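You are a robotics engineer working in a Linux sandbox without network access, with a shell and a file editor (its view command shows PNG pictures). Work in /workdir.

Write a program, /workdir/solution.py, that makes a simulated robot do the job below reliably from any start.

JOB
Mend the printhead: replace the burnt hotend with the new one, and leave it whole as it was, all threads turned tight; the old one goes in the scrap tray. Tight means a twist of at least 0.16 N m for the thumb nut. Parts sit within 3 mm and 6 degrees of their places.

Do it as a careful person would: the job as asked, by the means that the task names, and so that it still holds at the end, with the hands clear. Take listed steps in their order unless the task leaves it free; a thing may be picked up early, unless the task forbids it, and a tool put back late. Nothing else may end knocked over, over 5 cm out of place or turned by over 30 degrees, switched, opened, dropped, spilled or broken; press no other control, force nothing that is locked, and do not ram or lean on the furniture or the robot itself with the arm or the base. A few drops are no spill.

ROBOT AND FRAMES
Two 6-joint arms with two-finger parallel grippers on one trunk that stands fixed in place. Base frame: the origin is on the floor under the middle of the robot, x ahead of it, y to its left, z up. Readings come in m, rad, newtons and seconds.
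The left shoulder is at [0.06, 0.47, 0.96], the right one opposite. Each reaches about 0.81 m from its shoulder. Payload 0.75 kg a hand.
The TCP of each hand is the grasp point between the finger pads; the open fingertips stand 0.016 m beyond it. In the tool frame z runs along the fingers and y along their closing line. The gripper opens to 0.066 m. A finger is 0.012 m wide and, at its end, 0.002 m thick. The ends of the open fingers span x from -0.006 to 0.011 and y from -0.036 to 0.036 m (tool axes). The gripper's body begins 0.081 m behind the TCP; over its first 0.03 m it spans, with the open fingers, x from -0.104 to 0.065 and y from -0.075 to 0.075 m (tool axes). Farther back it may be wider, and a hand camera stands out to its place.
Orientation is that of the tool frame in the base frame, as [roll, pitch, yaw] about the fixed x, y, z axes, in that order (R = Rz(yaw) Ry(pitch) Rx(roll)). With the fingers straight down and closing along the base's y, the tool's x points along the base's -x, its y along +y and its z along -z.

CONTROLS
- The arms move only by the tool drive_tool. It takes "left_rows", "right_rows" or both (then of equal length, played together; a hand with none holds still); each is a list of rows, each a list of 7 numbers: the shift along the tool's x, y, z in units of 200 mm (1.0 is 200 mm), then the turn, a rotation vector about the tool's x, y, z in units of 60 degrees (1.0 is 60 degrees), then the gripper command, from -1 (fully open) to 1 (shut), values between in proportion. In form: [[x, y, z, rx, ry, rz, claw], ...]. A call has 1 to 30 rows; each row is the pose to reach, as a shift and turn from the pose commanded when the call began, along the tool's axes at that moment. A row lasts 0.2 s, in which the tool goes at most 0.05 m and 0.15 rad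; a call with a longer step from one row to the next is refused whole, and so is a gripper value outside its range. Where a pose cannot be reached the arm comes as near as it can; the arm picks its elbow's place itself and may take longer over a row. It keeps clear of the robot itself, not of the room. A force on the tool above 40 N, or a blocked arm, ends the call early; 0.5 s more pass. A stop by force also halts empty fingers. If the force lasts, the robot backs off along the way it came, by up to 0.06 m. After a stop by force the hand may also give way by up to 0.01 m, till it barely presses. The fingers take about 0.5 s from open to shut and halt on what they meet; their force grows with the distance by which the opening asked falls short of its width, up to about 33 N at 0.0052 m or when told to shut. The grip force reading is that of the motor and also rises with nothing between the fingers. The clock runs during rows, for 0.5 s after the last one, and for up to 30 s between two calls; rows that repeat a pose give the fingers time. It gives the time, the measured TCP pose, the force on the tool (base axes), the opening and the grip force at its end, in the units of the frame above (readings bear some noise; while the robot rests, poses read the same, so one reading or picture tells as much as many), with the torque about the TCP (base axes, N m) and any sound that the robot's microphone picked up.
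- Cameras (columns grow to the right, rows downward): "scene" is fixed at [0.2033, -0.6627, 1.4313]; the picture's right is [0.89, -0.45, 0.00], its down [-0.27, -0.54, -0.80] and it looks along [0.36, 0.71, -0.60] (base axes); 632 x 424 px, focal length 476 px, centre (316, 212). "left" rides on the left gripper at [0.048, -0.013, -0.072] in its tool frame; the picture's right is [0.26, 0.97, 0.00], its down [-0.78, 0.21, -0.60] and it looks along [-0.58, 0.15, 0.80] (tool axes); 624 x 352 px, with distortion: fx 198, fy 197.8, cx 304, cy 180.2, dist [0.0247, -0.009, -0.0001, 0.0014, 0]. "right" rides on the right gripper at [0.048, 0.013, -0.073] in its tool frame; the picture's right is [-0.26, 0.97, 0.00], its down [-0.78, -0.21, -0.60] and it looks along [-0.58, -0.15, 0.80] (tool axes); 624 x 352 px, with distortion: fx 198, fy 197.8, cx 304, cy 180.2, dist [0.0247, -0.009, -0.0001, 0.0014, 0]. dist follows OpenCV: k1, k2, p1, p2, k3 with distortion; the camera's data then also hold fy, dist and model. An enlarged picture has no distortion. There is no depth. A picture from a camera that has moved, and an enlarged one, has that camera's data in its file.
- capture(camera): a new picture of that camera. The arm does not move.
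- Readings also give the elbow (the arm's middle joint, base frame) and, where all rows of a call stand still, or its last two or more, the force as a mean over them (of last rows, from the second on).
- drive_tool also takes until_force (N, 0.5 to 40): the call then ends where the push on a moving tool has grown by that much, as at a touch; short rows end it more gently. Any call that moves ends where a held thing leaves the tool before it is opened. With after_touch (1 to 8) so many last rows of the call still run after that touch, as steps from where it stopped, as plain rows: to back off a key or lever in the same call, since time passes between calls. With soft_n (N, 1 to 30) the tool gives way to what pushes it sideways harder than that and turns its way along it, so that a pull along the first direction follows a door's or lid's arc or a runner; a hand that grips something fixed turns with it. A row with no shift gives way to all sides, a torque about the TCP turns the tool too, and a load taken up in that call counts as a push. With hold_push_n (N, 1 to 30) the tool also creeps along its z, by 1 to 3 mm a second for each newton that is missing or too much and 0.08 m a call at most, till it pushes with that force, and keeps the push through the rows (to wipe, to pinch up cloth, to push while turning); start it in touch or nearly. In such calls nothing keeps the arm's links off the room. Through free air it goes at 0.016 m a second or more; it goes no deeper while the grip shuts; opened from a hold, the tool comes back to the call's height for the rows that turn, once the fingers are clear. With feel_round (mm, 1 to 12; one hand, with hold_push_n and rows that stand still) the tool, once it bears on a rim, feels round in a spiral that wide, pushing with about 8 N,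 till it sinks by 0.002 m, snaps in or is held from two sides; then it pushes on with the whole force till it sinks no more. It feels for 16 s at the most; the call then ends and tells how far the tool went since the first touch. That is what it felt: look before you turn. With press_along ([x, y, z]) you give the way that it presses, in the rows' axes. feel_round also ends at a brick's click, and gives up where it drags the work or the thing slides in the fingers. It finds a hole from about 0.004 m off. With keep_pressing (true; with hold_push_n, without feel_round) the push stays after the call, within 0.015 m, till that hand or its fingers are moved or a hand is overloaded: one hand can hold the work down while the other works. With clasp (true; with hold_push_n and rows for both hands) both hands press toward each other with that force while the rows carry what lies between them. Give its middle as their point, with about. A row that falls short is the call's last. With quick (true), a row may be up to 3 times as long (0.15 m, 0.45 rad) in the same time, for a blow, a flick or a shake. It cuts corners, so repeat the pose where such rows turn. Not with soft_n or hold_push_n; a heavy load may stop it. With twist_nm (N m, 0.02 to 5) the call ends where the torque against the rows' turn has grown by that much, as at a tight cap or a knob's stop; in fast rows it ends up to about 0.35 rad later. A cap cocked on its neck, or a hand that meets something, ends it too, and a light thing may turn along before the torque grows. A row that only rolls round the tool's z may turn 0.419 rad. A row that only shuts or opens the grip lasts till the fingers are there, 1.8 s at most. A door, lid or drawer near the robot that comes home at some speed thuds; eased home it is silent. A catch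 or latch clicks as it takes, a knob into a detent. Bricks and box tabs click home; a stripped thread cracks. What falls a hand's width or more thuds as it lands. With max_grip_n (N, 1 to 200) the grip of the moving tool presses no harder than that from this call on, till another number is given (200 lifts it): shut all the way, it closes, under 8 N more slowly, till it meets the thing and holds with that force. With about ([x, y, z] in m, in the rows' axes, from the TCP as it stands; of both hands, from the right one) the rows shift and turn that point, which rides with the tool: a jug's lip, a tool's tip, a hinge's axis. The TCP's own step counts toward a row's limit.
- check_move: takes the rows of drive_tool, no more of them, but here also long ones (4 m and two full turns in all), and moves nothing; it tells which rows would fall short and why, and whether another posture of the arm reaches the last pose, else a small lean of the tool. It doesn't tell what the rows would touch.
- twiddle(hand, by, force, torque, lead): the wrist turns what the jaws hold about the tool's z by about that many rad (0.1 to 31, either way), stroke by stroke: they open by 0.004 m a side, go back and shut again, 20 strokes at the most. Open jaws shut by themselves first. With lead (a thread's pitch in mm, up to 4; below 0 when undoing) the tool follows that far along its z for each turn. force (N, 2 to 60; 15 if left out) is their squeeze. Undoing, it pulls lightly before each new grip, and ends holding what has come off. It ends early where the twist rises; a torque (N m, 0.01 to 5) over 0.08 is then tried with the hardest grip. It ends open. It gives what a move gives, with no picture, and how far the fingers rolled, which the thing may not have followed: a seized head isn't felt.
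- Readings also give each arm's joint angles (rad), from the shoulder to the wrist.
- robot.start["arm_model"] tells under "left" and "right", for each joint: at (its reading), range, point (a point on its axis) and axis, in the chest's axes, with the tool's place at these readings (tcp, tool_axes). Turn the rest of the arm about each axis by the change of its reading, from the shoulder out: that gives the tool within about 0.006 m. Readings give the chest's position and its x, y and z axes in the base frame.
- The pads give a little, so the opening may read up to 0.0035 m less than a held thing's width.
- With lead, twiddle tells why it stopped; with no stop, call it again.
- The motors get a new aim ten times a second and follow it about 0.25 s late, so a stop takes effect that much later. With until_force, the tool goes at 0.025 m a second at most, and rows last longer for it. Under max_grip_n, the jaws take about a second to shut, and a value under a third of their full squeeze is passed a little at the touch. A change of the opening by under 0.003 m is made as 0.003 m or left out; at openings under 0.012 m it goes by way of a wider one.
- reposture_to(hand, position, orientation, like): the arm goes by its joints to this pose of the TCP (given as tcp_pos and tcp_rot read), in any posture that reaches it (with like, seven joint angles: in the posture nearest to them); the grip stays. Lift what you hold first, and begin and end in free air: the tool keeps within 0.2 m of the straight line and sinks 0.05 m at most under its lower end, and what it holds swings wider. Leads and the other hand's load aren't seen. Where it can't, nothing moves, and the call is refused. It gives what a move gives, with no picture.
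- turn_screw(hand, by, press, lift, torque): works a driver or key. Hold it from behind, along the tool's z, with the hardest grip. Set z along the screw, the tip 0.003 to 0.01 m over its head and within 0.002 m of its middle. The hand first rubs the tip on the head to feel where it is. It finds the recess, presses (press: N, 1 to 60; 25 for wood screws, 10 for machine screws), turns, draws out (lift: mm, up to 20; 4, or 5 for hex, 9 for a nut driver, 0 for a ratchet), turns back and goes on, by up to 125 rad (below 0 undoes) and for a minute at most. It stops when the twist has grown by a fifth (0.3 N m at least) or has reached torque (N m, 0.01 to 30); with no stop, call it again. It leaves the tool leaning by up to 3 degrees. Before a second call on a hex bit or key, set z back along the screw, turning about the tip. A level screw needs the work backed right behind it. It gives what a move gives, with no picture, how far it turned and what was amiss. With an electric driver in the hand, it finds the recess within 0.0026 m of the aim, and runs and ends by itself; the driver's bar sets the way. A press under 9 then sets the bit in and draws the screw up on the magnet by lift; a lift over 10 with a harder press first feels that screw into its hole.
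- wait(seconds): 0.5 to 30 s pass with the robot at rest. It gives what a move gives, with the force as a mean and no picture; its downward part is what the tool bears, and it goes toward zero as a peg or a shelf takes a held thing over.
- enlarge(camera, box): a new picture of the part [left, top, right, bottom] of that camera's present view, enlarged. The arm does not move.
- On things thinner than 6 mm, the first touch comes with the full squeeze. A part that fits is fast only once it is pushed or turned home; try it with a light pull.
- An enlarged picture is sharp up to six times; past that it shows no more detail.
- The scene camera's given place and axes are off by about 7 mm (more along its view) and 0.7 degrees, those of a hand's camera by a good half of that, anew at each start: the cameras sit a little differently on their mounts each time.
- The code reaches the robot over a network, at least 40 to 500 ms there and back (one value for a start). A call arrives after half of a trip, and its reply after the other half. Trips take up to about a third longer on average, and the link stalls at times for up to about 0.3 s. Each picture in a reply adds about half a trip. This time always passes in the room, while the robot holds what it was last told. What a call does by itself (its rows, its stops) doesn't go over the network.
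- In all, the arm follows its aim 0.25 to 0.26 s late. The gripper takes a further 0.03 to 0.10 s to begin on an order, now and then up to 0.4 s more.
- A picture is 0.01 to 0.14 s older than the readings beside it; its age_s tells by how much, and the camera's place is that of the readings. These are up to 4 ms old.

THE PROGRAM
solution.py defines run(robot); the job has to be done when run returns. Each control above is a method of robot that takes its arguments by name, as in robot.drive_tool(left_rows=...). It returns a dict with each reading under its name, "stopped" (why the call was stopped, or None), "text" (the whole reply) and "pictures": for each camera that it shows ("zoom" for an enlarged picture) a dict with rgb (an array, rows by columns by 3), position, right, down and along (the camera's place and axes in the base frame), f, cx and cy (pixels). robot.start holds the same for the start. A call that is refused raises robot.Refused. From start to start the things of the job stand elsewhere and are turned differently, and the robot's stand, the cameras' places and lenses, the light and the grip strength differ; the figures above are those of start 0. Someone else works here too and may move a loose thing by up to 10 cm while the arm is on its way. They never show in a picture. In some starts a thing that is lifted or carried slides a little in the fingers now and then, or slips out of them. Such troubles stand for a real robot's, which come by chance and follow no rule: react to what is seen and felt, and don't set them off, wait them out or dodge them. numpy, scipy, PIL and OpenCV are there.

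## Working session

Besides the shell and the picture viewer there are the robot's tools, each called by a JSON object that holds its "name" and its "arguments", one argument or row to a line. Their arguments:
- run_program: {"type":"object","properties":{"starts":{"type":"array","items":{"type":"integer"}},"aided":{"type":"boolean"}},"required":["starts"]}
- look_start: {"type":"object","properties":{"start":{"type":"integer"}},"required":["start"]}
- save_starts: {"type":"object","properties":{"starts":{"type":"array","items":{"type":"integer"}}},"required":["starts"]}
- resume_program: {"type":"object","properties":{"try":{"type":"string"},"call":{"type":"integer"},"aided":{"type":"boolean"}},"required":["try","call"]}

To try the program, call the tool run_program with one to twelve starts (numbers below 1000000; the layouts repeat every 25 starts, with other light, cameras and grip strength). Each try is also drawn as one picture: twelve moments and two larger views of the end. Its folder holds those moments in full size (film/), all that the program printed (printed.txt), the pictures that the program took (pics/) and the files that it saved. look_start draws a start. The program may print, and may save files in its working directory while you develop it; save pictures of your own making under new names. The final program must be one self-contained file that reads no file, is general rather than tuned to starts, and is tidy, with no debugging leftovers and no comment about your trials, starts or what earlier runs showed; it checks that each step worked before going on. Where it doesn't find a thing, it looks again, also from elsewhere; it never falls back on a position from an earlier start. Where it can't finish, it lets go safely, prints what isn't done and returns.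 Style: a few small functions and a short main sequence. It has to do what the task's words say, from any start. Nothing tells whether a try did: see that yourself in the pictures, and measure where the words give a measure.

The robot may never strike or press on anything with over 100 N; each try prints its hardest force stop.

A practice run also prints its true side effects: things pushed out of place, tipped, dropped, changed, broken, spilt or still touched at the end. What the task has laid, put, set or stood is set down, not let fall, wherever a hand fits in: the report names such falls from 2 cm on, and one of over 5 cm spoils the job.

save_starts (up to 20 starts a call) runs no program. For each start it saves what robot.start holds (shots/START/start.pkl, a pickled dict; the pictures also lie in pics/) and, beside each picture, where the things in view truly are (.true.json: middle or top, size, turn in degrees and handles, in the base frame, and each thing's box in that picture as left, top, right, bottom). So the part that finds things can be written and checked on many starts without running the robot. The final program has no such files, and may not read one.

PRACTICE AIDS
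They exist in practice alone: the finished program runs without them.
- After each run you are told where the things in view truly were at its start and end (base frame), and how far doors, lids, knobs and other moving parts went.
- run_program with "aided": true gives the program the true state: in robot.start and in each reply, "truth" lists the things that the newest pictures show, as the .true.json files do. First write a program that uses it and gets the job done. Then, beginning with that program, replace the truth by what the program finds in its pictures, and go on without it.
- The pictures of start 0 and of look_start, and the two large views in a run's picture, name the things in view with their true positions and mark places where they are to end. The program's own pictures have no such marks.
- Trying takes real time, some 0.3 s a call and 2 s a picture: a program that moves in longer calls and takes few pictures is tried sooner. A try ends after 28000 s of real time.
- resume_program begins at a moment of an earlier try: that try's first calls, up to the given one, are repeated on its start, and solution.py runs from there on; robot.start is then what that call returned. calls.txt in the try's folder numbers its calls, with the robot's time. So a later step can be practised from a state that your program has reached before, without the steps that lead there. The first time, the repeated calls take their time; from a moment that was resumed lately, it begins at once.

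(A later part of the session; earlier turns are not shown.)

{"name": "run_program", "arguments": {
  "starts": [2,3,4,5,6,7,8,9],
  "aided": true
}}

```text
start 2: the program ran to its end; ended at 1011 s after 528 calls; force stops 0; side effects: none; picture: runs/025_start2/film.png
truly, at the start (base frame, m): print head stand middle [0.516, 0.411, 0.782], turned -83.0 degrees; new hotend middle [0.657, 0.052, 0.76], turned 91.0 degrees; clamp plate middle [0.515, 0.421, 0.788], turned -83.0 degrees; heat sink fan middle [0.515, 0.421, 0.799], turned -83.0 degrees; fan guard middle [0.515, 0.421, 0.811], turned -83.0 degrees; air duct middle [0.51, 0.459, 0.776], turned -83.0 degrees; thumb nut middle [0.537, 0.403, 0.821], turned -83.0 degrees; thumb nut middle [0.492, 0.438, 0.821], turned -83.0 degrees; burnt hotend middle [0.514, 0.428, 0.772], turned 59.0 degrees; scrap tray top [0.65, -0.33, 0.752], turned -91.0 degrees; scrap tray middle [0.65, -0.33, 0.763], turned -91.0 degrees
truly, at the end (base frame, m): print head stand middle [0.536, 0.399, 0.782], turned -85.0 degrees; clamp plate middle [0.536, 0.409, 0.788], turned -85.0 degrees; heat sink fan middle [0.536, 0.409, 0.799], turned -85.0 degrees; fan guard middle [0.536, 0.409, 0.811], turned -85.0 degrees; air duct middle [0.532, 0.448, 0.776], turned -86.0 degrees; thumb nut middle [0.557, 0.391, 0.821], turned -87.0 degrees; thumb nut middle [0.514, 0.427, 0.821], turned -85.0 degrees; burnt hotend middle [0.647, -0.33, 0.764], turned -158.0 degrees; scrap tray top [0.65, -0.33, 0.752], turned -91.0 degrees; scrap tray middle [0.65, -0.33, 0.763], turned -91.0 degrees; print head board middle [0.584, -0.134, 0.744], turned -91.0 degrees; print head leaflet middle [0.862, -0.15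, 0.873], turned -90.0 degrees
DONE 528 1010.7

start 3: the program ran to its end; ended at 987 s after 509 calls; force stops 0; side effects: none; picture: runs/025_start3/film.png
truly, at the start (base frame, m): print head stand middle [0.494, 0.303, 0.782], turned -74.0 degrees; new hotend middle [0.658, 0.059, 0.76], turned 90.0 degrees; clamp plate middle [0.491, 0.312, 0.788], turned -74.0 degrees; heat sink fan middle [0.491, 0.312, 0.799], turned -74.0 degrees; fan guard middle [0.491, 0.312, 0.811], turned -74.0 degrees; air duct middle [0.48, 0.35, 0.776], turned -74.0 degrees; thumb nut middle [0.516, 0.299, 0.821], turned -74.0 degrees; thumb nut middle [0.466, 0.326, 0.821], turned -74.0 degrees; burnt hotend middle [0.489, 0.319, 0.772], turned -32.0 degrees; scrap tray top [0.648, -0.323, 0.752], turned -92.0 degrees; print head board middle [0.583, -0.126, 0.744], turned -92.0 degrees
truly, at the end (base frame, m): print head stand middle [0.497, 0.304, 0.782], turned -76.0 degrees; clamp plate middle [0.494, 0.313, 0.788], turned -76.0 degrees; heat sink fan middle [0.494, 0.313, 0.799], turned -76.0 degrees; fan guard middle [0.494, 0.313, 0.811], turned -76.0 degrees; air duct middle [0.485, 0.351, 0.776], turned -76.0 degrees; thumb nut middle [0.518, 0.299, 0.821], turned -50.0 degrees; thumb nut middle [0.47, 0.328, 0.821], turned -57.0 degrees; burnt hotend middle [0.64, -0.32, 0.764], turned 168.0 degrees; scrap tray top [0.648, -0.323, 0.752], turned -92.0 degrees; scrap tray middle [0.648, -0.323, 0.763], turned -92.0 degrees; print head board middle [0.583, -0.126, 0.744], turned -92.0 degrees; print head leaflet middle [0.862, -0.15, 0.873], turned -90.0 degrees
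DONE 509 986.5

start 4: the program ran to its end; ended at 1085 s after 506 calls; force stops 0; side effects: none; picture: runs/025_start4/film.png
truly, at the start (base frame, m): print head stand middle [0.461, 0.282, 0.782], turned -81.0 degrees; new hotend middle [0.649, 0.051, 0.76], turned 93.0 degrees; clamp plate middle [0.459, 0.291, 0.788], turned -81.0 degrees; heat sink fan middle [0.459, 0.291, 0.799], turned -81.0 degrees; fan guard middle [0.459, 0.291, 0.811], turned -81.0 degrees; air duct middle [0.454, 0.33, 0.776], turned -81.0 degrees; thumb nut middle [0.482, 0.275, 0.821], turned -81.0 degrees; thumb nut middle [0.437, 0.308, 0.821], turned -81.0 degrees; scrap tray top [0.655, -0.331, 0.752], turned -89.0 degrees; print head board middle [0.582, -0.137, 0.744], turned -89.0 degrees
truly, at the end (base frame, m): print head stand middle [0.454, 0.288, 0.782], turned -79.0 degrees; new hotend middle [0.45, 0.304, 0.772], turned 126.0 degrees; clamp plate middle [0.452, 0.298, 0.788], turned -79.0 degrees; heat sink fan middle [0.452, 0.298, 0.799], turned -79.0 degrees; fan guard middle [0.452, 0.298, 0.811], turned -79.0 degrees; air duct middle [0.444, 0.336, 0.776], turned -79.0 degrees; thumb nut middle [0.475, 0.282, 0.821], turned -109.0 degrees; thumb nut middle [0.428, 0.313, 0.821], turned -61.0 degrees; burnt hotend middle [0.648, -0.331, 0.764], turned -120.0 degrees; scrap tray top [0.655, -0.331, 0.752], turned -89.0 degrees; scrap tray middle [0.655, -0.331, 0.763], turned -89.0 degrees; print head board middle [0.582, -0.137, 0.744], turned -89.0 degrees; print head leaflet middle [0.855, -0.108, 0.873], turned -90.0 degrees
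DONE 506 1085.1

start 5: the program ran to its end; ended at 1065 s after 526 calls; force stops 1, the hardest at 42 N; side effects: none; picture: runs/025_start5/film.png
truly, at the start (base frame, m): print head stand middle [0.565, 0.281, 0.782], turned -99.0 degrees; new hotend middle [0.663, 0.072, 0.76], turned 92.0 degrees; clamp plate middle [0.566, 0.291, 0.788], turned -99.0 degrees; heat sink fan middle [0.566, 0.291, 0.799], turned -99.0 degrees; fan guard middle [0.566, 0.291, 0.811], turned -99.0 degrees; air duct middle [0.572, 0.33, 0.776], turned -99.0 degrees; thumb nut middle [0.583, 0.268, 0.821], turned -99.0 degrees; thumb nut middle [0.55, 0.314, 0.821], turned -99.0 degrees; scrap tray top [0.663, -0.31, 0.752], turned -90.0 degrees; print head board middle [0.593, -0.115, 0.744], turned -90.0 degrees
truly, at the end (base frame, m): print head stand middle [0.562, 0.285, 0.782], turned -98.0 degrees; new hotend middle [0.564, 0.302, 0.772], turned 99.0 degrees; clamp plate middle [0.563, 0.295, 0.788], turned -98.0 degrees; heat sink fan middle [0.563, 0.295, 0.799], turned -98.0 degrees; fan guard middle [0.563, 0.295, 0.811], turned -98.0 degrees; air duct middle [0.568, 0.334, 0.776], turned -98.0 degrees; thumb nut middle [0.58, 0.273, 0.821], turned -100.0 degrees; thumb nut middle [0.546, 0.317, 0.821], turned -161.0 degrees; burnt hotend middle [0.66, -0.31, 0.764], turned -51.0 degrees; scrap tray top [0.663, -0.31, 0.752], turned -90.0 degrees; scrap tray middle [0.663, -0.31, 0.763], turned -90.0 degrees; print head board middle [0.593, -0.115, 0.744], turned -90.0 degrees; print head leaflet middle [0.862, -0.1, 0.873], turned -90.0 degrees
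DONE 526 1065.2

start 6: the program ran to its end; ended at 1394 s after 767 calls; force stops 1, the hardest at 40 N; side effects: ph nut2 on the floor; picture: runs/025_start6/film.png
truly, at the start (base frame, m): print head stand middle [0.501, 0.302, 0.782], turned -84.0 degrees; new hotend middle [0.653, 0.049, 0.76], turned 92.0 degrees; clamp plate middle [0.5, 0.312, 0.788], turned -84.0 degrees; heat sink fan middle [0.5, 0.312, 0.799], turned -84.0 degrees; fan guard middle [0.5, 0.312, 0.811], turned -84.0 degrees; air duct middle [0.495, 0.35, 0.776], turned -84.0 degrees; thumb nut middle [0.522, 0.294, 0.821], turned -84.0 degrees; thumb nut middle [0.478, 0.329, 0.821], turned -84.0 degrees; scrap tray top [0.651, -0.333, 0.752], turned -90.0 degrees; print head board middle [0.582, -0.138, 0.744], turned -90.0 degrees
truly, at the end (base frame, m): print head stand middle [0.501, 0.307, 0.782], turned -83.0 degrees; clamp plate middle [0.499, 0.317, 0.788], turned -83.0 degrees; heat sink fan middle [0.499, 0.317, 0.799], turned -82.0 degrees; fan guard middle [0.499, 0.317, 0.811], turned -83.0 degrees; air duct middle [0.494, 0.356, 0.776], turned -83.0 degrees; thumb nut middle [0.522, 0.3, 0.821], turned -125.0 degrees; thumb nut middle [-0.389, -0.58, 0.012], turned -118.0 degrees; burnt hotend middle [0.644, -0.336, 0.764], turned -157.0 degrees; scrap tray top [0.651, -0.333, 0.752], turned -90.0 degrees; scrap tray middle [0.651, -0.333, 0.763], turned -90.0 degrees; print head board middle [0.582, -0.138, 0.744], turned -90.0 degrees; print head leaflet middle [0.857, -0.13, 0.873], turned -90.0 degrees
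CRASH 767 Trouble('the thumb nut is nowhere to be seen')

start 7: the program ran to its end; ended at 1107 s after 565 calls; force stops 0; side effects: none; picture: runs/025_start7/film.png
truly, at the start (base frame, m): print head stand middle [0.578, 0.309, 0.782], turned -109.0 degrees; new hotend middle [0.667, 0.101, 0.76], turned 92.0 degrees; clamp plate middle [0.581, 0.319, 0.788], turned -109.0 degrees; heat sink fan middle [0.581, 0.319, 0.799], turned -109.0 degrees; fan guard middle [0.581, 0.319, 0.811], turned -109.0 degrees; air duct middle [0.594, 0.356, 0.776], turned -109.0 degrees; thumb nut middle [0.594, 0.293, 0.821], turned -109.0 degrees; thumb nut middle [0.569, 0.344, 0.821], turned -109.0 degrees; scrap tray top [0.665, -0.281, 0.752], turned -90.0 degrees; print head board middle [0.596, -0.086, 0.744], turned -90.0 degrees
truly, at the end (base frame, m): print head stand middle [0.573, 0.311, 0.782], turned -108.0 degrees; new hotend middle [0.578, 0.327, 0.772], turned 75.0 degrees; clamp plate middle [0.576, 0.32, 0.788], turned -108.0 degrees; heat sink fan middle [0.576, 0.32, 0.799], turned -108.0 degrees; fan guard middle [0.575, 0.32, 0.811], turned -108.0 degrees; air duct middle [0.588, 0.357, 0.776], turned -108.0 degrees; thumb nut middle [0.633, 0.276, 0.746], turned -149.0 degrees; thumb nut middle [0.466, 0.318, 0.746], turned -122.0 degrees; burnt hotend middle [0.657, -0.281, 0.764], turned -172.0 degrees; scrap tray top [0.665, -0.281, 0.752], turned -90.0 degrees; scrap tray middle [0.665, -0.281, 0.763], turned -90.0 degrees; print head board middle [0.596, -0.086, 0.744], turned -90.0 degrees; print head leaflet middle [0.862, -0.1, 0.873], turned -90.0 degrees
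CRASH 565 Trouble('the fingers lost the thumb nut')

start 8: the program ran to its end; ended at 910 s after 445 calls; force stops 0; side effects: ph fan is still touched; picture: runs/025_start8/film.png
truly, at the start (base frame, m): print head stand middle [0.579, 0.365, 0.782], turned -66.0 degrees; new hotend middle [0.644, 0.031, 0.76], turned 94.0 degrees; clamp plate middle [0.575, 0.374, 0.788], turned -66.0 degrees; heat sink fan middle [0.575, 0.374, 0.799], turned -66.0 degrees; fan guard middle [0.575, 0.374, 0.811], turned -66.0 degrees; air duct middle [0.559, 0.41, 0.776], turned -66.0 degrees; thumb nut middle [0.601, 0.364, 0.821], turned -66.0 degrees; thumb nut middle [0.548, 0.384, 0.821], turned -66.0 degrees; burnt hotend middle [0.572, 0.381, 0.772], turned 137.0 degrees; scrap tray top [0.656, -0.351, 0.752], turned -88.0 degrees; print head board middle [0.58, -0.158, 0.744], turned -88.0 degrees
truly, at the end (base frame, m): print head stand middle [0.579, 0.368, 0.782], turned -66.0 degrees; new hotend middle [0.572, 0.384, 0.773], turned 113.0 degrees; clamp plate middle [0.584, 0.385, 0.802], turned -60.0 degrees; heat sink fan middle [0.58, 0.376, 0.869], turned -66.0 degrees; fan guard middle [0.486, 0.301, 0.744], turned -66.0 degrees; air duct middle [0.559, 0.412, 0.776], turned -65.0 degrees; thumb nut middle [0.451, 0.354, 0.746], turned -25.0 degrees; thumb nut middle [0.471, 0.437, 0.746], turned -52.0 degrees; burnt hotend middle [0.652, -0.351, 0.764], turned -174.0 degrees; scrap tray top [0.656, -0.351, 0.752], turned -88.0 degrees; scrap tray middle [0.656, -0.351, 0.763], turned -88.0 degrees; print head board middle [0.58, -0.159, 0.744], turned -88.0 degrees; print head leaflet middle [0.862, -0.15, 0.873], turned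 -90.0 degrees; drop off tray middle [0.958, 0.47, 0.77], turned -90.0 degrees
CRASH 445 Trouble('the stand is not where it was')

start 9: the program ran to its end; ended at 1712 s after 716 calls; force stops 2, the hardest at 51 N; side effects: none; picture: runs/025_start9/film.png
truly, at the start (base frame, m): print head stand middle [0.507, 0.298, 0.782], turned -127.0 degrees; new hotend middle [0.664, 0.068, 0.76], turned 91.0 degrees; clamp plate middle [0.513, 0.306, 0.788], turned -127.0 degrees; heat sink fan middle [0.513, 0.306, 0.799], turned -127.0 degrees; fan guard middle [0.513, 0.306, 0.811], turned -127.0 degrees; air duct middle [0.537, 0.337, 0.776], turned -127.0 degrees; thumb nut middle [0.517, 0.278, 0.821], turned -127.0 degrees; thumb nut middle [0.509, 0.334, 0.821], turned -127.0 degrees; scrap tray top [0.661, -0.314, 0.752], turned -90.0 degrees; print head board middle [0.592, -0.118, 0.744], turned -90.0 degrees
truly, at the end (base frame, m): print head stand middle [0.497, 0.319, 0.782], turned -111.0 degrees; new hotend middle [0.503, 0.335, 0.772], turned 74.0 degrees; clamp plate middle [0.5, 0.329, 0.788], turned -111.0 degrees; heat sink fan middle [0.5, 0.329, 0.799], turned -111.0 degrees; fan guard middle [0.5, 0.329, 0.811], turned -111.0 degrees; air duct middle [0.514, 0.365, 0.776], turned -111.0 degrees; thumb nut middle [0.512, 0.302, 0.821], turned -22.0 degrees; thumb nut middle [0.484, 0.428, 0.746], turned -140.0 degrees; burnt hotend middle [0.658, -0.313, 0.764], turned -164.0 degrees; scrap tray top [0.661, -0.314, 0.752], turned -90.0 degrees; scrap tray middle [0.661, -0.314, 0.763], turned -90.0 degrees; print head board middle [0.592, -0.118, 0.744], turned -90.0 degrees; print head leaflet middle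 [0.862, -0.15, 0.873], turned -90.0 degrees
CRASH 716 Trouble('the thumb nut does not get tight')
```

```bash
cd /workdir; for s in 2 3 4 5 6 7 8 9; do echo "--- $s"; grep -E "Trying again|  #|wring " runs/025_start$s/log.txt | cut -c1-260 | grep -v "^> " | head -40; done
```

```text
--- 2
  # 159 ['heard: pop']
  # 315 ['heard: snap']
  # 339 ['the left tool went since the first touch: [-0.002, 0.0015, -0.041]', 'stopped in row 3 (left hand): it sank and bears again, or is held from two sides; the commanded pose is now the measured one']
  # 389 ['the left tool went since the first touch: [-0.0008, 0.0018, -0.0177]', 'stopped in row 3 (left hand): it sank and bears again, or is held from two sides; the commanded pose is now the measured one']
  # 442 ['stopped in row 15 (left hand): the torque grew by the amount asked; the commanded pose is now the measured one']
    wring True [-0.02, 0.06, -0.06, 0.01, 0.0, -0.05, -0.04, 0.05, 0.08, 0.2, 0.3, 0.3]
  # 474 ['the left tool went since the first touch: [-0.0002, 0.0024, -0.0053]', 'stopped in row 3 (left hand): it sank and bears again, or is held from two sides; the commanded pose is now the measured one']
  # 505 ['stopped in row 15 (left hand): the torque grew by the amount asked; the commanded pose is now the measured one']
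    wring True [-0.02, -0.03, 0.14, 0.19, 0.15, 0.17, 0.2, 0.23, 0.21, 0.23, 0.29, 0.27, 0.4]
--- 3
  # 162 ['heard: pop']
  # 257 ['the left tool went since the first touch: [0.0, 0.0006, -0.0089]', 'stopped in row 3 (left hand): it sank and bears again, or is held from two sides; the commanded pose is now the measured one']
  # 283 ['the left tool went since the first touch: [-0.0028, 0.0017, -0.007]', 'stopped in row 3 (left hand): it sank and bears again, or is held from two sides; the commanded pose is now the measured one']
  # 287 ['heard: snap']
  # 308 ['the left tool went since the first touch: [-0.003, 0.0012, -0.0412]', 'stopped in row 3 (left hand): it sank and bears again, or is held from two sides; the commanded pose is now the measured one']
  # 336 ['the left tool went since the first touch: [-0.0034, 0.0011, -0.0327]', 'stopped in row 3 (left hand): it sank and bears again, or is held from two sides; the commanded pose is now the measured one']
  # 422 ['stopped in row 15 (left hand): the torque grew by the amount asked; the commanded pose is now the measured one']
    wring True [0.01, 0.01, 0.0, 0.16, 0.2, 0.22, 0.24, 0.16, 0.17, 0.14, 0.24, 0.28, 0.35]
  # 493 ['stopped in row 14 (left hand): the torque grew by the amount asked; the commanded pose is now the measured one']
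    wring True [-0.04, -0.03, 0.02, 0.02, 0.08, -0.03, 0.0, 0.0, 0.23, 0.25, 0.28, 0.34]
--- 4
  # 172 ['heard: pop']
  # 305 ['heard: snap']
  # 429 ['stopped in row 15 (left hand): the torque grew by the amount asked; the commanded pose is now the measured one']
    wring True [-0.02, -0.06, 0.09, 0.03, -0.03, 0.04, 0.15, 0.23, 0.23, 0.2, 0.3, 0.29]
  # 491 ['stopped in row 15 (left hand): the torque grew by the amount asked; the commanded pose is now the measured one']
    wring True [0.02, -0.11, -0.03, -0.03, 0.01, 0.08, 0.02, 0.01, 0.02, 0.26, 0.32, 0.32]
--- 5
  # 168 ['heard: pop']
  # 268 ['the left tool went since the first touch: [-0.001, 0.0023, -0.0123]', 'stopped in row 3 (left hand): it sank and bears again, or is held from two sides; the commanded pose is now the measured one']
  # 302 ['heard: snap']
  # 375 ['the left tool went since the first touch: [-0.0007, 0.0031, -0.0003]']
  # 378 ['stopped in row 4 (left hand): the force on the tool passed its limit at 42 N (the readings are from after the stop); the commanded pose is now the measured one']
  # 402 ['the left tool went since the first touch: [-0.0007, -0.0002, -0.005]', 'stopped in row 3 (left hand): it sank and bears again, or is held from two sides; the commanded pose is now the measured one']
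  # 443 ['stopped in row 14 (left hand): the torque grew by the amount asked; the commanded pose is now the measured one']
    wring True [0.02, -0.16, -0.05, 0.01, 0.01, -0.04, -0.01, -0.07, 0.0, 0.24, 0.28, 0.28]
  # 475 ['the left tool went since the first touch: [-0.0064, 0.0, -0.0054]', 'stopped in row 3 (left hand): it sank and bears again, or is held from two sides; the commanded pose is now the measured one']
  # 511 ['stopped in row 4 (left hand): the torque grew by the amount asked; the commanded pose is now the measured one']
    wring True [-0.02, -0.13, -0.05, 0.0, -0.01, 0.03, -0.05, 0.03, 0.01, 0.25, 0.28, 0.29]
--- 6
  # 182 ['heard: pop']
Trying again: the burnt hotend is not where it was.
  # 275 ['stopped in row 4 (left hand): the force on the tool passed its limit at 40 N (the readings are from after the stop); the commanded pose is now the measured one']
Trying again: stopped in row 4 (left hand): the force on the tool passed its limit at 40 N (the readings are from after the stop); the commanded pose is now the measured one.
  # 353 ['the left tool went since the first touch: [-0.0026, -0.0005, -0.0085]', 'heard: snap', 'stopped in row 3 (left hand): it sank and bears again, or is held from two sides; the commanded pose is now the measured one']
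  # 384 ['the left tool went since the first touch: [-0.0015, -0.0018, -0.0407]', 'stopped in row 3 (left hand): it sank and bears again, or is held from two sides; the commanded pose is now the measured one']
  # 439 ['the left tool went since the first touch: [-0.0024, -0.0003, -0.018]', 'stopped in row 3 (left hand): it sank and bears again, or is held from two sides; the commanded pose is now the measured one']
  # 464 ['the left tool went since the first touch: [-0.003, -0.0009, -0.0055]', 'stopped in row 3 (left hand): it sank and bears again, or is held from two sides; the commanded pose is now the measured one']
  # 506 ['stopped in row 15 (left hand): the torque grew by the amount asked; the commanded pose is now the measured one']
    wring True [0.04, 0.0, 0.0, 0.06, 0.0, -0.05, 0.06, 0.21, 0.23, 0.27, 0.28, 0.3]
  # 547 ['the left tool went since the first touch: [0.0092, -0.0015, -0.0055]', 'stopped in row 3 (left hand): it sank and bears again, or is held from two sides; the commanded pose is now the measured one']
  # 552 ['heard: thud, thud']
Trying again: the thumb nut does not sit in its place.
Trying again: the thumb nut is nowhere to be seen.
Trying again: the thumb nut is nowhere to be seen.
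Trying again: the thumb nut is nowhere to be seen.
Trying again: the thumb nut is nowhere to be seen.
--- 7
  # 184 ['heard: pop']
Trying again: the stand is not where it was.
  # 333 ['heard: snap']
  # 432 ['the left tool went since the first touch: [0.0048, -0.001, -0.0039]']
  # 436 ["left hand out of reach, approached as far as the arm can: row 1 (row 1: the arm can't take that pose from this posture; short by 0.0 m and 0.052 rad)"]
Trying again: out of reach.
  # 458 ['stopped in row 6 (left hand): the held thing left the tool; the commanded pose is now the measured one']
    wring False [0.0, 0.02, 0.05, 0.0, -0.01, 0.03, 0.0, 0.02, 0.0, 0.03, 0.06, 0.02, 0.03]
Trying again: the fingers lost the thumb nut.
  # 502 ['stopped in row 5 (left hand): the held thing left the tool; the commanded pose is now the measured one']
Trying again: the fingers lost the thumb nut.
Trying again: the fingers lost the thumb nut.
  # 543 ['stopped in row 4 (left hand): the held thing left the tool; the commanded pose is now the measured one']
Trying again: the fingers lost the thumb nut.
--- 8
  # 170 ['heard: pop']
  # 305 ['the left tool went since the first touch: [-0.0036, -0.0015, -0.007]', 'stopped in row 3 (left hand): it sank and bears again, or is held from two sides; the commanded pose is now the measured one']
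  # 311 ['heard: snap']
  # 334 ['the left tool went since the first touch: [0.004, 0.0013, -0.0062]', 'stopped in row 3 (left hand): it sank and bears again, or is held from two sides; the commanded pose is now the measured one']
Trying again: the stand is not where it was.
  # 370 ['the left tool went since the first touch: [-0.0047, -0.0074, -0.0006]']
  # 381 ['the left tool went since the first touch: [0.0041, 0.0023, -0.0005]']
Trying again: the stand is not where it was.
Trying again: the stand is not where it was.
  # 410 ['the left tool went since the first touch: [-0.0027, -0.0012, -0.003]', 'stopped in row 3 (left hand): it sank and bears again, or is held from two sides; the commanded pose is now the measured one']
Trying again: the stand is not where it was.
Trying again: the stand is not where it was.
Trying again: the stand is not where it was.
--- 9
  # 169 ['heard: pop']
  # 333 ['heard: snap']
  # 359 ['the left tool went since the first touch: [-0.0024, -0.0003, -0.0401]', 'stopped in row 3 (left hand): it sank and bears again, or is held from two sides; the commanded pose is now the measured one']
  # 384 ['the left tool went since the first touch: [-0.0007, 0.0003, 0.0]']
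  # 387 ['stopped in row 3 (left hand): the force on the tool passed its limit at 51 N (the readings are from after the stop); the commanded pose is now the measured one']
  # 415 ['the left tool went since the first touch: [-0.0004, 0.0011, -0.0005]']
  # 422 ['stopped in row 8 (left hand): the force on the tool passed its limit at 48 N (the readings are from after the stop); the commanded pose is now the measured one']
Trying again: stopped in row 8 (left hand): the force on the tool passed its limit at 48 N (the readings are from after the stop); the commanded pose is now the measured one.
  # 451 ['the left tool went since the first touch: [0.0105, -0.0045, -0.0111]', 'stopped in row 3 (left hand): it sank and bears again, or is held from two sides; the commanded pose is now the measured one']
Trying again: the thumb nut does not sit in its place.
  # 489 ['the left tool went since the first touch: [-0.0006, -0.0012, -0.0099]', 'stopped in row 3 (left hand): it sank and bears again, or is held from two sides; the commanded pose is now the measured one']
Trying again: the thumb nut does not get tight.
Trying again: the thumb nut does not get tight.
Trying again: the thumb nut does not get tight.
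```

```bash
cd /workdir; awk '/=== 15/,/nowhere/' runs/025_start6/log.txt | cut -c1-200 | head -40; echo; grep -E "^(53[5-9]|54[0-9]|55[0-3]) " runs/025_start6/moves.txt | cut -c1-150; echo ------7; awk '/=== 14/,/out of reach\./' runs/025_start7/log.txt | cut -c1-200 | head -50;  grep -E "^(42[0-9]|43[0-9]) " runs/025_start7/moves.txt | cut -c1-150
```

```text
=== 15 tighten thumb nut
> pick_up call 522 t=1016.2 left thumb nut
  match 524 thumb nut 0.99 [-1.27 -1.75 -0.01] [-0.    0.09  0.06] f=903
  match 526 thumb nut 0.99 [-0.03 -0.1   0.21] [-0.   -0.02  0.01] f=902
  load 538 thumb nut 0.97 [ 0.52 -0.07  0.03] [-0.02 -0.24  0.  ] open 0.0218
> seat call 538 t=1041.3 left thumb nut
> sight call 539 t=1045.1 left
  load 540 thumb nut 0.99 [ 0.04 -0.03 -0.07] [ 0.01 -0.03  0.01] open 0.0218
  match 541 stand 0.91 [0.26 0.91 0.61] [-0.02 -0.08  0.16] f=372
    on stand [ 3.62  3.14 19.48  0.32  0.05 -0.05] F [3.1, -0.9, -1.3]
  # 547 ['the left tool went since the first touch: [0.0092, -0.0015, -0.0055]', 'stopped in row 3 (left hand): it sank and bears again, or is held from two sides; the commanded pose is now the measur
> sight call 547 t=1070.4 left
  load 548 thumb nut 0.96 [ 0.04 -0.01 -0.14] [-0.01  0.14 -0.  ] open 0.0218
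  match 549 stand 0.89 [ 0.13  0.45 -0.38] [0.08 0.04 0.04] f=348
    on stand [ 4.16 14.86  5.72  1.37 -0.78  0.1 ] F [0.2, -0.8, 4.0]
  # 552 ['heard: thud, thud']
  match 553 stand 0.85 [-1.25  0.56  0.11] [ 0.03 -0.    0.84] f=412
  inspect 553 thumb nut 0.50 None
> recover call 553 t=1076.4 left
> recover call 555 t=1080.5 right
Trying again: the thumb nut does not sit in its place.
  match 559 stand 0.98 [-0.84 -0.35  0.02] [-0.06  0.16  0.06] f=444
  inspect 559 thumb nut 0.64 None
  survey 561 thumb nut []
  survey 563 thumb nut []
  survey 565 thumb nut []
  survey 567 thumb nut []
  survey 569 thumb nut []
  survey 571 thumb nut []
  survey 573 thumb nut []
  survey 575 thumb nut []
  survey 577 thumb nut []
  survey 579 thumb nut []
  survey 581 thumb nut []
  survey 583 thumb nut []
  survey 585 thumb nut []
  survey 587 thumb nut []
  survey 589 thumb nut []
  survey 591 thumb nut []
  survey 593 thumb nut []

535 l 1 1 go [-1 -8  6  0  0  0] short [ 0  0  4 -1 -1 -2] mm [ 1.2 -0.5  0.7] sag [ -2 -10 -14  -5   4  -8] play [ 3 18  4  6 10  4]
537 l 2 0 go [  0 -22  -1   0  23   0] short [-1 -4  1 -3 -4  1] mm [-1.2 -0.6 -1.4] sag [ -3 -10 -12  -5   4  -8] play [ 3 18  5  6 10  4]
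539 l 10 1 go [ 219 -207   26    0  177  195] short [-6 -6 12  1  2 -7] mm [ 3.2 -3.4  0.5] sag [ -3 -10 -12  -5   4  -8] play [ 3 18  5  6 10  4]
542 l 1 1 go [ -5   4  23   0 -22   0] short [ 0  0  3  3 -3 -3] mm [0.7 0.4 0.9] sag [ -6 -13  -7  -5   5 -12] play [ 3 19  9  6  9  4]
543 l 1 1 go [  2   2   0   0   0 -10] short [ 4  1  0  2 -5  4] mm [-0.3  2.4  0.6] sag [ -6 -13  -6  -5   4 -12] play [ 3 19 10  6 10  4]
544 l 1 1 go [ 1  0  2 10 -8  0] short [ 0  0 -5  3 -1  0] mm [-1.9  1.2 -1.5] sag [ -4 -13  -6  -5   4 -11] play [ 4 20 10  6 10  2]
545 l 1 1 go [ 2  0 -6  0  0  0] short [ 2  1  4 -1  0 -1] mm [1.7 0.2 1.3] sag [ -4 -13  -8  -4   3 -11] play [ 4 20  8  6 10  2]
546 l 5 0 go [  1  13  11   2 -20   2] short [ 1 13  2 -2 -4 -2] mm [ 1.6 -0.4  6.2] sag [ -3 -13  -7  -4   3 -11] play [ 5 20  7  6 10  2]
550 l 4 0 go [  6 -20  46  -3   1   7] short [ 9 13  3  7 -3 17] mm [3.5 4.5 6.4] sag [ -3 -13  -7  -4   3 -11] play [ 5 20  7  6 10  2]
552 l 2 1 go [ 12 -56 -45   3 116  20] short [ 1 15 -6  6  1 15] mm [-0.3  1.8  4.8] sag [ -3 -13  -7  -4   3 -11] play [ 5 20  7  6 10  2]
------7
=== 14 tighten thumb nut
> pick_up call 414 t=797.3 left thumb nut
  match 416 thumb nut 0.91 [ 0.55 -1.53 -0.01] [-0.03 -0.07 -0.08] f=893
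  match 418 thumb nut 0.98 [ 0.11  0.01 -0.06] [ 0.   -0.01  0.04] f=891
  load 423 thumb nut 0.98 [0.49 0.   0.2 ] [ 0.03  0.06 -0.01] open 0.0223
> seat call 423 t=810.8 left thumb nut
> sight call 424 t=815.5 left
  load 425 thumb nut 0.98 [ 0.28  0.04 -0.22] [-0.04  0.06  0.  ] open 0.0223
  match 426 stand 0.96 [-0.42  0.49 -0.73] [ 0.08  0.07 -0.06] f=302
    on stand [-0.35 -0.72 21.08 -0.01  0.01  0.27] F [-6.0, 2.5, -0.7]
  # 432 ['the left tool went since the first touch: [0.0048, -0.001, -0.0039]']
> sight call 432 t=844.1 left
  load 433 thumb nut 0.91 [ 0.04 -0.17 -0.31] [-0.06  0.09 -0.  ] open 0.0223
  match 434 stand 0.93 [-3.23 -0.32  0.2 ] [ 0.08 -0.05 -1.07] f=273
    on stand [-2.74 13.56  6.79  2.68  0.33  1.9 ] F [-6.2, 7.1, 1.9]
  # 436 ["left hand out of reach, approached as far as the arm can: row 1 (row 1: the arm can't take that pose from this posture; short by 0.0 m and 0.052 rad)"]
> recover call 436 t=850.4 left
> recover call 439 t=855.1 right
Trying again: out of reach.
420 l 2 1 go [  0  31  -4  -5 -26   5] short [ 1  2 -2 -2  2  3] mm [-0.1  0.3  0.5] sag [ -1 -14   3  -1   0   2] play [ 2 22  7  2  2  3]
422 l 2 0 go [  0 -24  -1   0  24   0] short [-1  2  2  2 -3 -1] mm [ 0.5 -0.4  1.3] sag [ -1 -13   2  -1   1   3] play [ 2 23  7  3  2  4]
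424 l 13 1 go [  69  297 -885   -4  593  117] short [ 0  0  4  5 -7 -4] mm [-0.1  1.4  1.1] sag [ -1 -13   2  -1   1   3] play [ 2 23  7  3  2  4]
427 l 1 1 go [  1  12   8   0 -20   0] short [-2 -8 10  0 -9 -3] mm [-0.5 -1.  -1.6] sag [ -1 -13   4   1  -3   1] play [ 2 23  7  2  2  3]
428 l 1 1 go [-2 -8  9  0 -9  0] short [-2 -8  5  1  1 -1] mm [ 0.2 -1.1 -2.9] sag [ -1 -16   8   1  -7   1] play [ 1 21 10  2  5  3]
429 l 1 1 go [-2 -8  6  0  0  0] short [ 0 -1 -8 -2 12 -4] mm [-0.1 -0.6 -3. ] sag [ -2 -19  10   1  -7   1] play [ 2 23 11  2  5  3]
430 l 1 1 go [ -1  -1  -8   0  12 -11] short [ 0  4 -9 -2 10  0] mm [ 0.1 -0.4 -0.5] sag [ -2 -20   7   1  -7   1] play [ 2 23  9  2  5  3]
431 l 4 0 go [ 0 11  1 -2 -7  0] short [ 0  7  4  0 -2  1] mm [ 1.8 -0.5  5.4] sag [ -2 -18   3   1  -3   1] play [ 2 22 12  2  8  3]
435 l 3 0 go [  2 -11  34   7  24 -33] short [ -9   6   6   8  45 -17] mm [10.6 -7.2  5.8] sag [ -2 -18   3   1  -3   1] play [ 2 22 12  2  8  3]
438 l 3 0 go [  0 -36 -60   0  95  -1] short [ -14   32 -101    2   79  -25] mm [ -9.7  -4.6 -12.4] sag [ -2 -18   3   1  -3   1] play [ 2 22 12  2  8
```

```bash
cd /workdir; awk '/=== 11/,/=== 12/' runs/025_start8/log.txt | cut -c1-200 | head -40; grep -E "^(32[5-9]|33[0-9]|34[0-1]) " runs/025_start8/moves.txt | cut -c1-150; echo -----9;  awk '/=== 12/,/=== 15/' runs/025_start9/log.txt | cut -c1-200 | head -120
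```

```text
=== 11 put_on clamp plate
> pick_up call 314 t=609.9 left clamp plate
  match 316 clamp plate 0.99 [ 0.34 -0.39 -0.1 ] [-0.04 -0.04  0.  ] f=545
  match 318 clamp plate 1.00 [ 0.   -0.16 -0.09] [-0.02 -0.01  0.  ] f=512
  load 325 clamp plate 1.00 [-0.03  0.07  0.47] [-0.42  0.38 -0.06] open 0.0532
> seat call 325 t=626.9 left clamp plate
> sight call 326 t=631.3 left
  load 327 clamp plate 1.00 [ 0.02 -0.03 -0.07] [-0.07 -0.04 -0.1 ] open 0.0532
  match 328 stand 0.88 [-0.05  0.58 -0.27] [-0.    0.01  0.09] f=341
    on stand [ 1.12  0.25 52.18 -0.2  -0.   -0.47] F [-8.6, 1.3, -2.4]
  # 334 ['the left tool went since the first touch: [0.004, 0.0013, -0.0062]', 'stopped in row 3 (left hand): it sank and bears again, or is held from two sides; the commanded pose is now the measured
> sight call 334 t=655.2 left
  load 335 clamp plate 0.96 [ 1.28 -0.05 -1.14] [ 0.66 16.51  0.08] open 0.0532
  match 336 stand 0.88 [-0.17  0.3  -0.29] [0.01 0.02 0.05] f=302
    on stand [  4.78   9.66  36.19   2.51 -17.46  -0.14] F [-8.4, 1.7, -1.1]
  match 340 stand 0.71 [ 0.   -0.12 -0.03] [-0.06 -0.09 -0.01] f=323
  match 340 stand 0.71 [ 0.02 -0.13 -0.03] [-0.08 -0.12 -0.01] f=323
  match 340 stand 0.71 [ 0.02 -0.13 -0.03] [-0.08 -0.13 -0.01] f=323
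> recover call 340 t=664.8 left
> recover call 343 t=671.7 right
Trying again: the stand is not where it was.
  survey 347 stand [array([587., 316., 796.]), array([612., 325., 796.])]
  match 348 stand 0.82 [ 0.12  0.   -0.14] [0.01 0.23 0.01] f=308
  recognise 348 stand [587. 316. 796.] True 0 [([0.581, 0.367, 0.782], 0)]
    clamp plate at [581.6  366.17 788.01] -68.1 | true ([0.585, 0.384, 0.802], -67.0, 45)
== checkpoint 12 call 348 time 679.1 cpu 57 23:23:07
=== 12 put_on fan
326 l 13 1 go [-285 -135  -55   -2  177 -292] short [ 0  3  0 -4 -3  9] mm [-0.3 -0.6  1.7] sag [ 0 -9  0  6  0 -7] play [ 3 20  4  6  3  6]
329 l 1 1 go [ -2   6  22   0 -30   8] short [-1 -2  3 -3  1  1] mm [ 0.8 -1.1 -0.2] sag [ 1 -7  1  5 -2 -2] play [ 3 20  4  6  3  6]
330 l 1 1 go [-2 -2  4  0  0  0] short [ 1 -3 -3 -4  1  2] mm [-1.1 -0.1 -2.4] sag [ 0 -8  2  5 -2 -2] play [ 3 19  5  6  3  6]
331 l 1 1 go [  3  -4  -2 -10   0   0] short [-1  0 -1 -3  2  1] mm [ 0.  -1.  -0.2] sag [ 1 -9  1  5 -2 -2] play [ 3 20  4  6  3  6]
332 l 1 1 go [-2 -1  1  0  0  0] short [ 2  1 -6 -2 10  4] mm [ 0.3  0.4 -1.5] sag [ 1 -9  0  4 -2 -2] play [ 2 20  4  6  3  6]
333 l 3 0 go [ 3 12 -3 -5 -2  8] short [ 0  7  4 -2  0  1] mm [ 2.1 -0.8  4.8] sag [ 1 -9 -2  4 -2 -2] play [ 2 20  4  6  3  6]
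337 l 8 0 go [  91  208 -240 -217  261  134] short [ 14  20  17   7 -13  -6] mm [ 7.1  7.2 15.6] sag [ 1 -9 -2  4 -2 -2] play [ 2 20  4  6  3  6]
339 l 5 1 go [ -78 -202  257  238 -218 -148] short [ 0 -1  6 -5  0  3] mm [ 1.6 -1.5  1.4] sag [ 1 -9 -2  4 -2 -2] play [ 2 20  4  6  3  6]
-----9
=== 12 put_on fan
> pick_up call 365 t=752.7 left fan
  match 367 fan 1.00 [-0.12 -0.43 -0.16] [-0.01 -0.   -0.04] f=546
  match 369 fan 1.00 [-0.3  -0.04  0.13] [ 0.01  0.02 -0.02] f=505
  load 375 fan 1.00 [ 0.17  0.   -0.2 ] [0.26 0.24 0.09] open 0.0491
> seat call 375 t=767.7 left fan
> sight call 376 t=772.0 left
  load 377 fan 0.97 [ 0.01 -0.03 -0.02] [0.1  0.05 0.  ] open 0.0491
  match 378 stand 0.87 [ 0.28 -0.1  -0.06] [-0.01 -0.01  0.04] f=351
    on stand [ 2.05 -0.2  42.09  0.12  0.14 -0.13] F [5.3, -1.8, -2.6]
  # 384 ['the left tool went since the first touch: [-0.0007, 0.0003, 0.0]']
> sight call 384 t=805.9 left
  load 385 fan 0.95 [ 0.11  0.06 -0.14] [-0.07  0.49  0.14] open 0.0491
  match 386 stand 0.90 [-0.14  0.38 -0.05] [ 0.08 -0.03 -0.1 ] f=277
    on stand [0.12 0.29 0.02 0.14 0.32 0.54] F [-13.1, 6.4, 5.6]
  # 387 ['stopped in row 3 (left hand): the force on the tool passed its limit at 51 N (the readings are from after the stop); the commanded pose is now the measured one']
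  match 390 stand 0.94 [ 2.13 -1.44  0.14] [-0.15 -0.17  0.84] f=349
  inspect 390 fan 0.84 [ 0.01 -0.15 -0.05  0.04  0.09 -0.27]
    fan at [514.31 308.85 799.49] -126.7 | true ([0.515, 0.305, 0.799], -127.0, 0)
== checkpoint 13 call 390 time 812.5 cpu 63 23:26:07
=== 13 put_on fan guard
> pick_up call 390 t=812.5 left fan guard
  match 392 fan guard 0.97 [-0.75  0.19 -0.54] [ 0.02  0.1  -0.06] f=518
  match 394 fan guard 0.98 [ 0.08 -0.34 -0.12] [-0.   -0.02 -0.01] f=495
  load 406 fan guard 0.99 [-0.52  0.06 -0.31] [ 0.13 -0.22 -0.05] open 0.053
> seat call 406 t=839.0 left fan guard
> sight call 407 t=843.5 left
  load 408 fan guard 0.99 [ 0.07 -0.03 -0.13] [ 0.02  0.2  -0.07] open 0.053
  match 409 stand 0.90 [ 1.03 -0.38  0.63] [-0.07 -0.1   0.2 ] f=347
    on stand [ 1.5  -0.11 29.37  0.19  0.05  0.2 ] F [4.0, -1.7, 0.1]
  # 415 ['the left tool went since the first touch: [-0.0004, 0.0011, -0.0005]']
> sight call 415 t=874.1 left
  load 416 fan guard 0.96 [ 0.09  0.02 -0.53] [-0.16 -0.44 -0.05] open 0.053
  match 417 stand 0.87 [ 0.41  0.57 -0.27] [0.03 0.05 0.04] f=301
    on stand [-0.33  0.1   0.11  0.66  0.34 -0.41] F [-4.8, -1.9, 6.5]
  match 421 stand 0.92 [0.01 0.13 0.05] [-0.15  0.14  0.11] f=344
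  inspect 421 fan guard 1.00 [-0.07 -0.01  0.02  0.12 -0.08 -0.07]
    fan guard at [515.51 309.13 811.  ] -126.6 | true ([0.515, 0.306, 0.811], -126.0, 0)
== checkpoint 14 call 421 time 882.3 cpu 65 23:29:09
=== 14 tighten thumb nut
> pick_up call 421 t=882.3 left thumb nut
  # 422 ['stopped in row 8 (left hand): the force on the tool passed its limit at 48 N (the readings are from after the stop); the commanded pose is now the measured one']
> recover call 422 t=885.2 left
> recover call 425 t=891.0 right
Trying again: stopped in row 8 (left hand): the force on the tool passed its limit at 48 N (the readings are from after the stop); the commanded pose is now the measured one.
> pick_up call 427 t=894.2 left thumb nut
  match 429 thumb nut 0.98 [ 0.47 -0.3   0.4 ] [-0.02 -0.08  0.03] f=892
  match 431 thumb nut 0.99 [ 0.02 -0.19  0.29] [-0.01 -0.03  0.01] f=902
  load 442 thumb nut 0.97 [-0.6  -0.02 -0.06] [0.01 0.39 0.  ] open 0.0221
> seat call 442 t=917.6 left thumb nut
> sight call 443 t=922.2 left
  load 444 thumb nut 0.93 [ 0.14 -0.05 -0.26] [ 0.01 -0.13 -0.  ] open 0.0221
  match 445 stand 0.33 [-5.09  6.14 -1.86] [0.56 0.88 0.12] f=299
  match 445 stand 0.53 [-8.44 15.88 -2.8 ] [0.45 0.83 8.72] f=299
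  match 445 stand 0.95 [-11.16  18.23  -0.38] [-0.08  0.11 13.33] f=299
    on stand [ 13.84  12.66  13.01  -0.75   0.29 -13.41] F [3.3, -1.9, -0.5]
  # 451 ['the left tool went since the first touch: [0.0105, -0.0045, -0.0111]', 'stopped in row 3 (left hand): it sank and bears again, or is held from two sides; the commanded pose is now the measur
> sight call 451 t=953.7 left
  load 452 thumb nut 0.97 [-0.06 -0.01 -0.39] [-0.02 -0.44 -0.  ] open 0.0221
  match 453 stand 0.88 [-3.68  4.95 -0.19] [0.12 0.09 2.21] f=270
    on stand [ 3.02 18.45 -2.73 -1.64  0.32 -1.95] F [6.0, -2.2, 4.7]
  match 457 stand 0.90 [-1.78  0.66  0.23] [ 0.01  0.03 -0.42] f=346
  inspect 457 thumb nut 0.59 None
> recover call 457 t=962.6 left
> recover call 459 t=966.5 right
Trying again: the thumb nut does not sit in its place.
  match 463 stand 0.98 [-0.7  -0.34 -0.25] [0.   0.09 0.18] f=476
  inspect 463 thumb nut 0.56 None
  survey 465 thumb nut [array([607., 268., 749.])]
  match 466 thumb nut 0.88 [-0.04  0.12 -0.07] [0.   0.01 0.02] f=891
  recognise 466 thumb nut [607. 268. 749.] True 0 [([0.607, 0.265, 0.746], 180), ([0.484, 0.428, 0.746], 0)]
> pick_up call 466 t=976.3 left thumb nut
  match 468 thumb nut 0.95 [ 0.66  0.33 -0.9 ] [0.03 0.09 0.21] f=898
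  match 470 thumb nut 0.95 [-0.1  -0.16 -0.5 ] [ 0.01  0.04 -0.25] f=891
  load 480 thumb nut 0.88 [ 1.52 -0.28  1.37] [-0.09 -0.07  0.  ] open 0.0219
> seat call 480 t=1002.3 left thumb nut
> sight call 481 t=1007.0 left
  load 482 thumb nut 0.87 [-0.23 -0.01  0.4 ] [ 0.01  0.11 -0.  ] open 0.0219
  match 483 stand 0.97 [0.26 1.08 0.41] [ 0.02 -0.06  0.07] f=310
    on stand [ 0.42  0.63 19.6   0.03 -0.21  0.1 ] F [-0.2, -0.4, -0.9]
  # 489 ['the left tool went since the first touch: [-0.0006, -0.0012, -0.0099]', 'stopped in row 3 (left hand): it sank and bears again, or is held from two sides; the commanded pose is now the measu
> sight call 489 t=1025.9 left
  load 490 thumb nut 0.90 [-0.16  0.06 -0.06] [-0.   -0.21  0.01] open 0.0221
  match 491 stand 0.97 [ 0.05 -0.12  0.1 ] [-0.02 -0.09  0.02] f=277
    on stand [ 1.11  0.96 -0.66  1.11  0.12 -0.03] F [1.7, -0.2, 6.3]
  match 495 stand 0.92 [0.08 0.36 0.1 ] [ 0.03 -0.17  0.11] f=336
  inspect 495 thumb nut 0.89 [ 0.58 -0.02  1.33  0.03  1.48 -0.04]
> do_up call 495 t=1032.0 left thumb nut
  match 497 stand 0.91 [ 0.18 -0.01 -0.03] [ 0.01 -0.07 -0.02] f=323
  match 499 stand 0.91 [ 0.49 -0.05 -0.21] [-0.01 -0.06 -0.01] f=307
> recover call 545 t=1190.0 left
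> recover call 548 t=1195.0 right
Trying again: the thumb nut does not get tight.
> do_up call 550 t=1197.4 left thumb nut
  match 553 stand 0.93 [0.47 0.23 0.33] [ 0.   -0.11  0.06] f=317
  match 555 stand 0.94 [ 0.05  0.21 -0.01] [-0.02 -0.01 -0.01] f=299
> recover call 608 t=1376.4 left
> recover call 611 t=1382.4 right
Trying again: the thumb nut does not get tight.
> do_up call 613 t=1384.8 left thumb nut
  match 616 stand 0.94 [0.51 0.37 0.4 ] [ 0.1  -0.02 -0.11] f=317
  match 618 stand 0.95 [-0.03  0.27 -0.47] [-0.    0.05  0.01] f=297
> recover call 665 t=1551.8 left
> recover call 668 t=1556.7 right
Trying again: the thumb nut does not get tight.
> do_up call 670 t=1559.1 left thumb nut
  match 673 stand 0.93 [0.45 0.43 0.52] [-0.01 -0.05  0.1 ] f=316
  match 675 stand 0.93 [-0.1  -0.12 -0.1 ] [-0.04 -0.    0.02] f=297
> recover call 711 t=1704.0 left
> recover call 714 t=1709.4 right
Traceback (most recent call last):
  File "solution.py", line 1565, in run
    try: main(spy)
         ~~~~^^^^^
  File "solution.py", line 1646, in main
    attempt(bench, step, *args)
    ~~~~~~~^^^^^^^^^^^^^^^^^^^^
  File "solution.py", line 1471, in attempt
    return step(bench, *args)
  File "solution.py", line 1449, in tighten
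```

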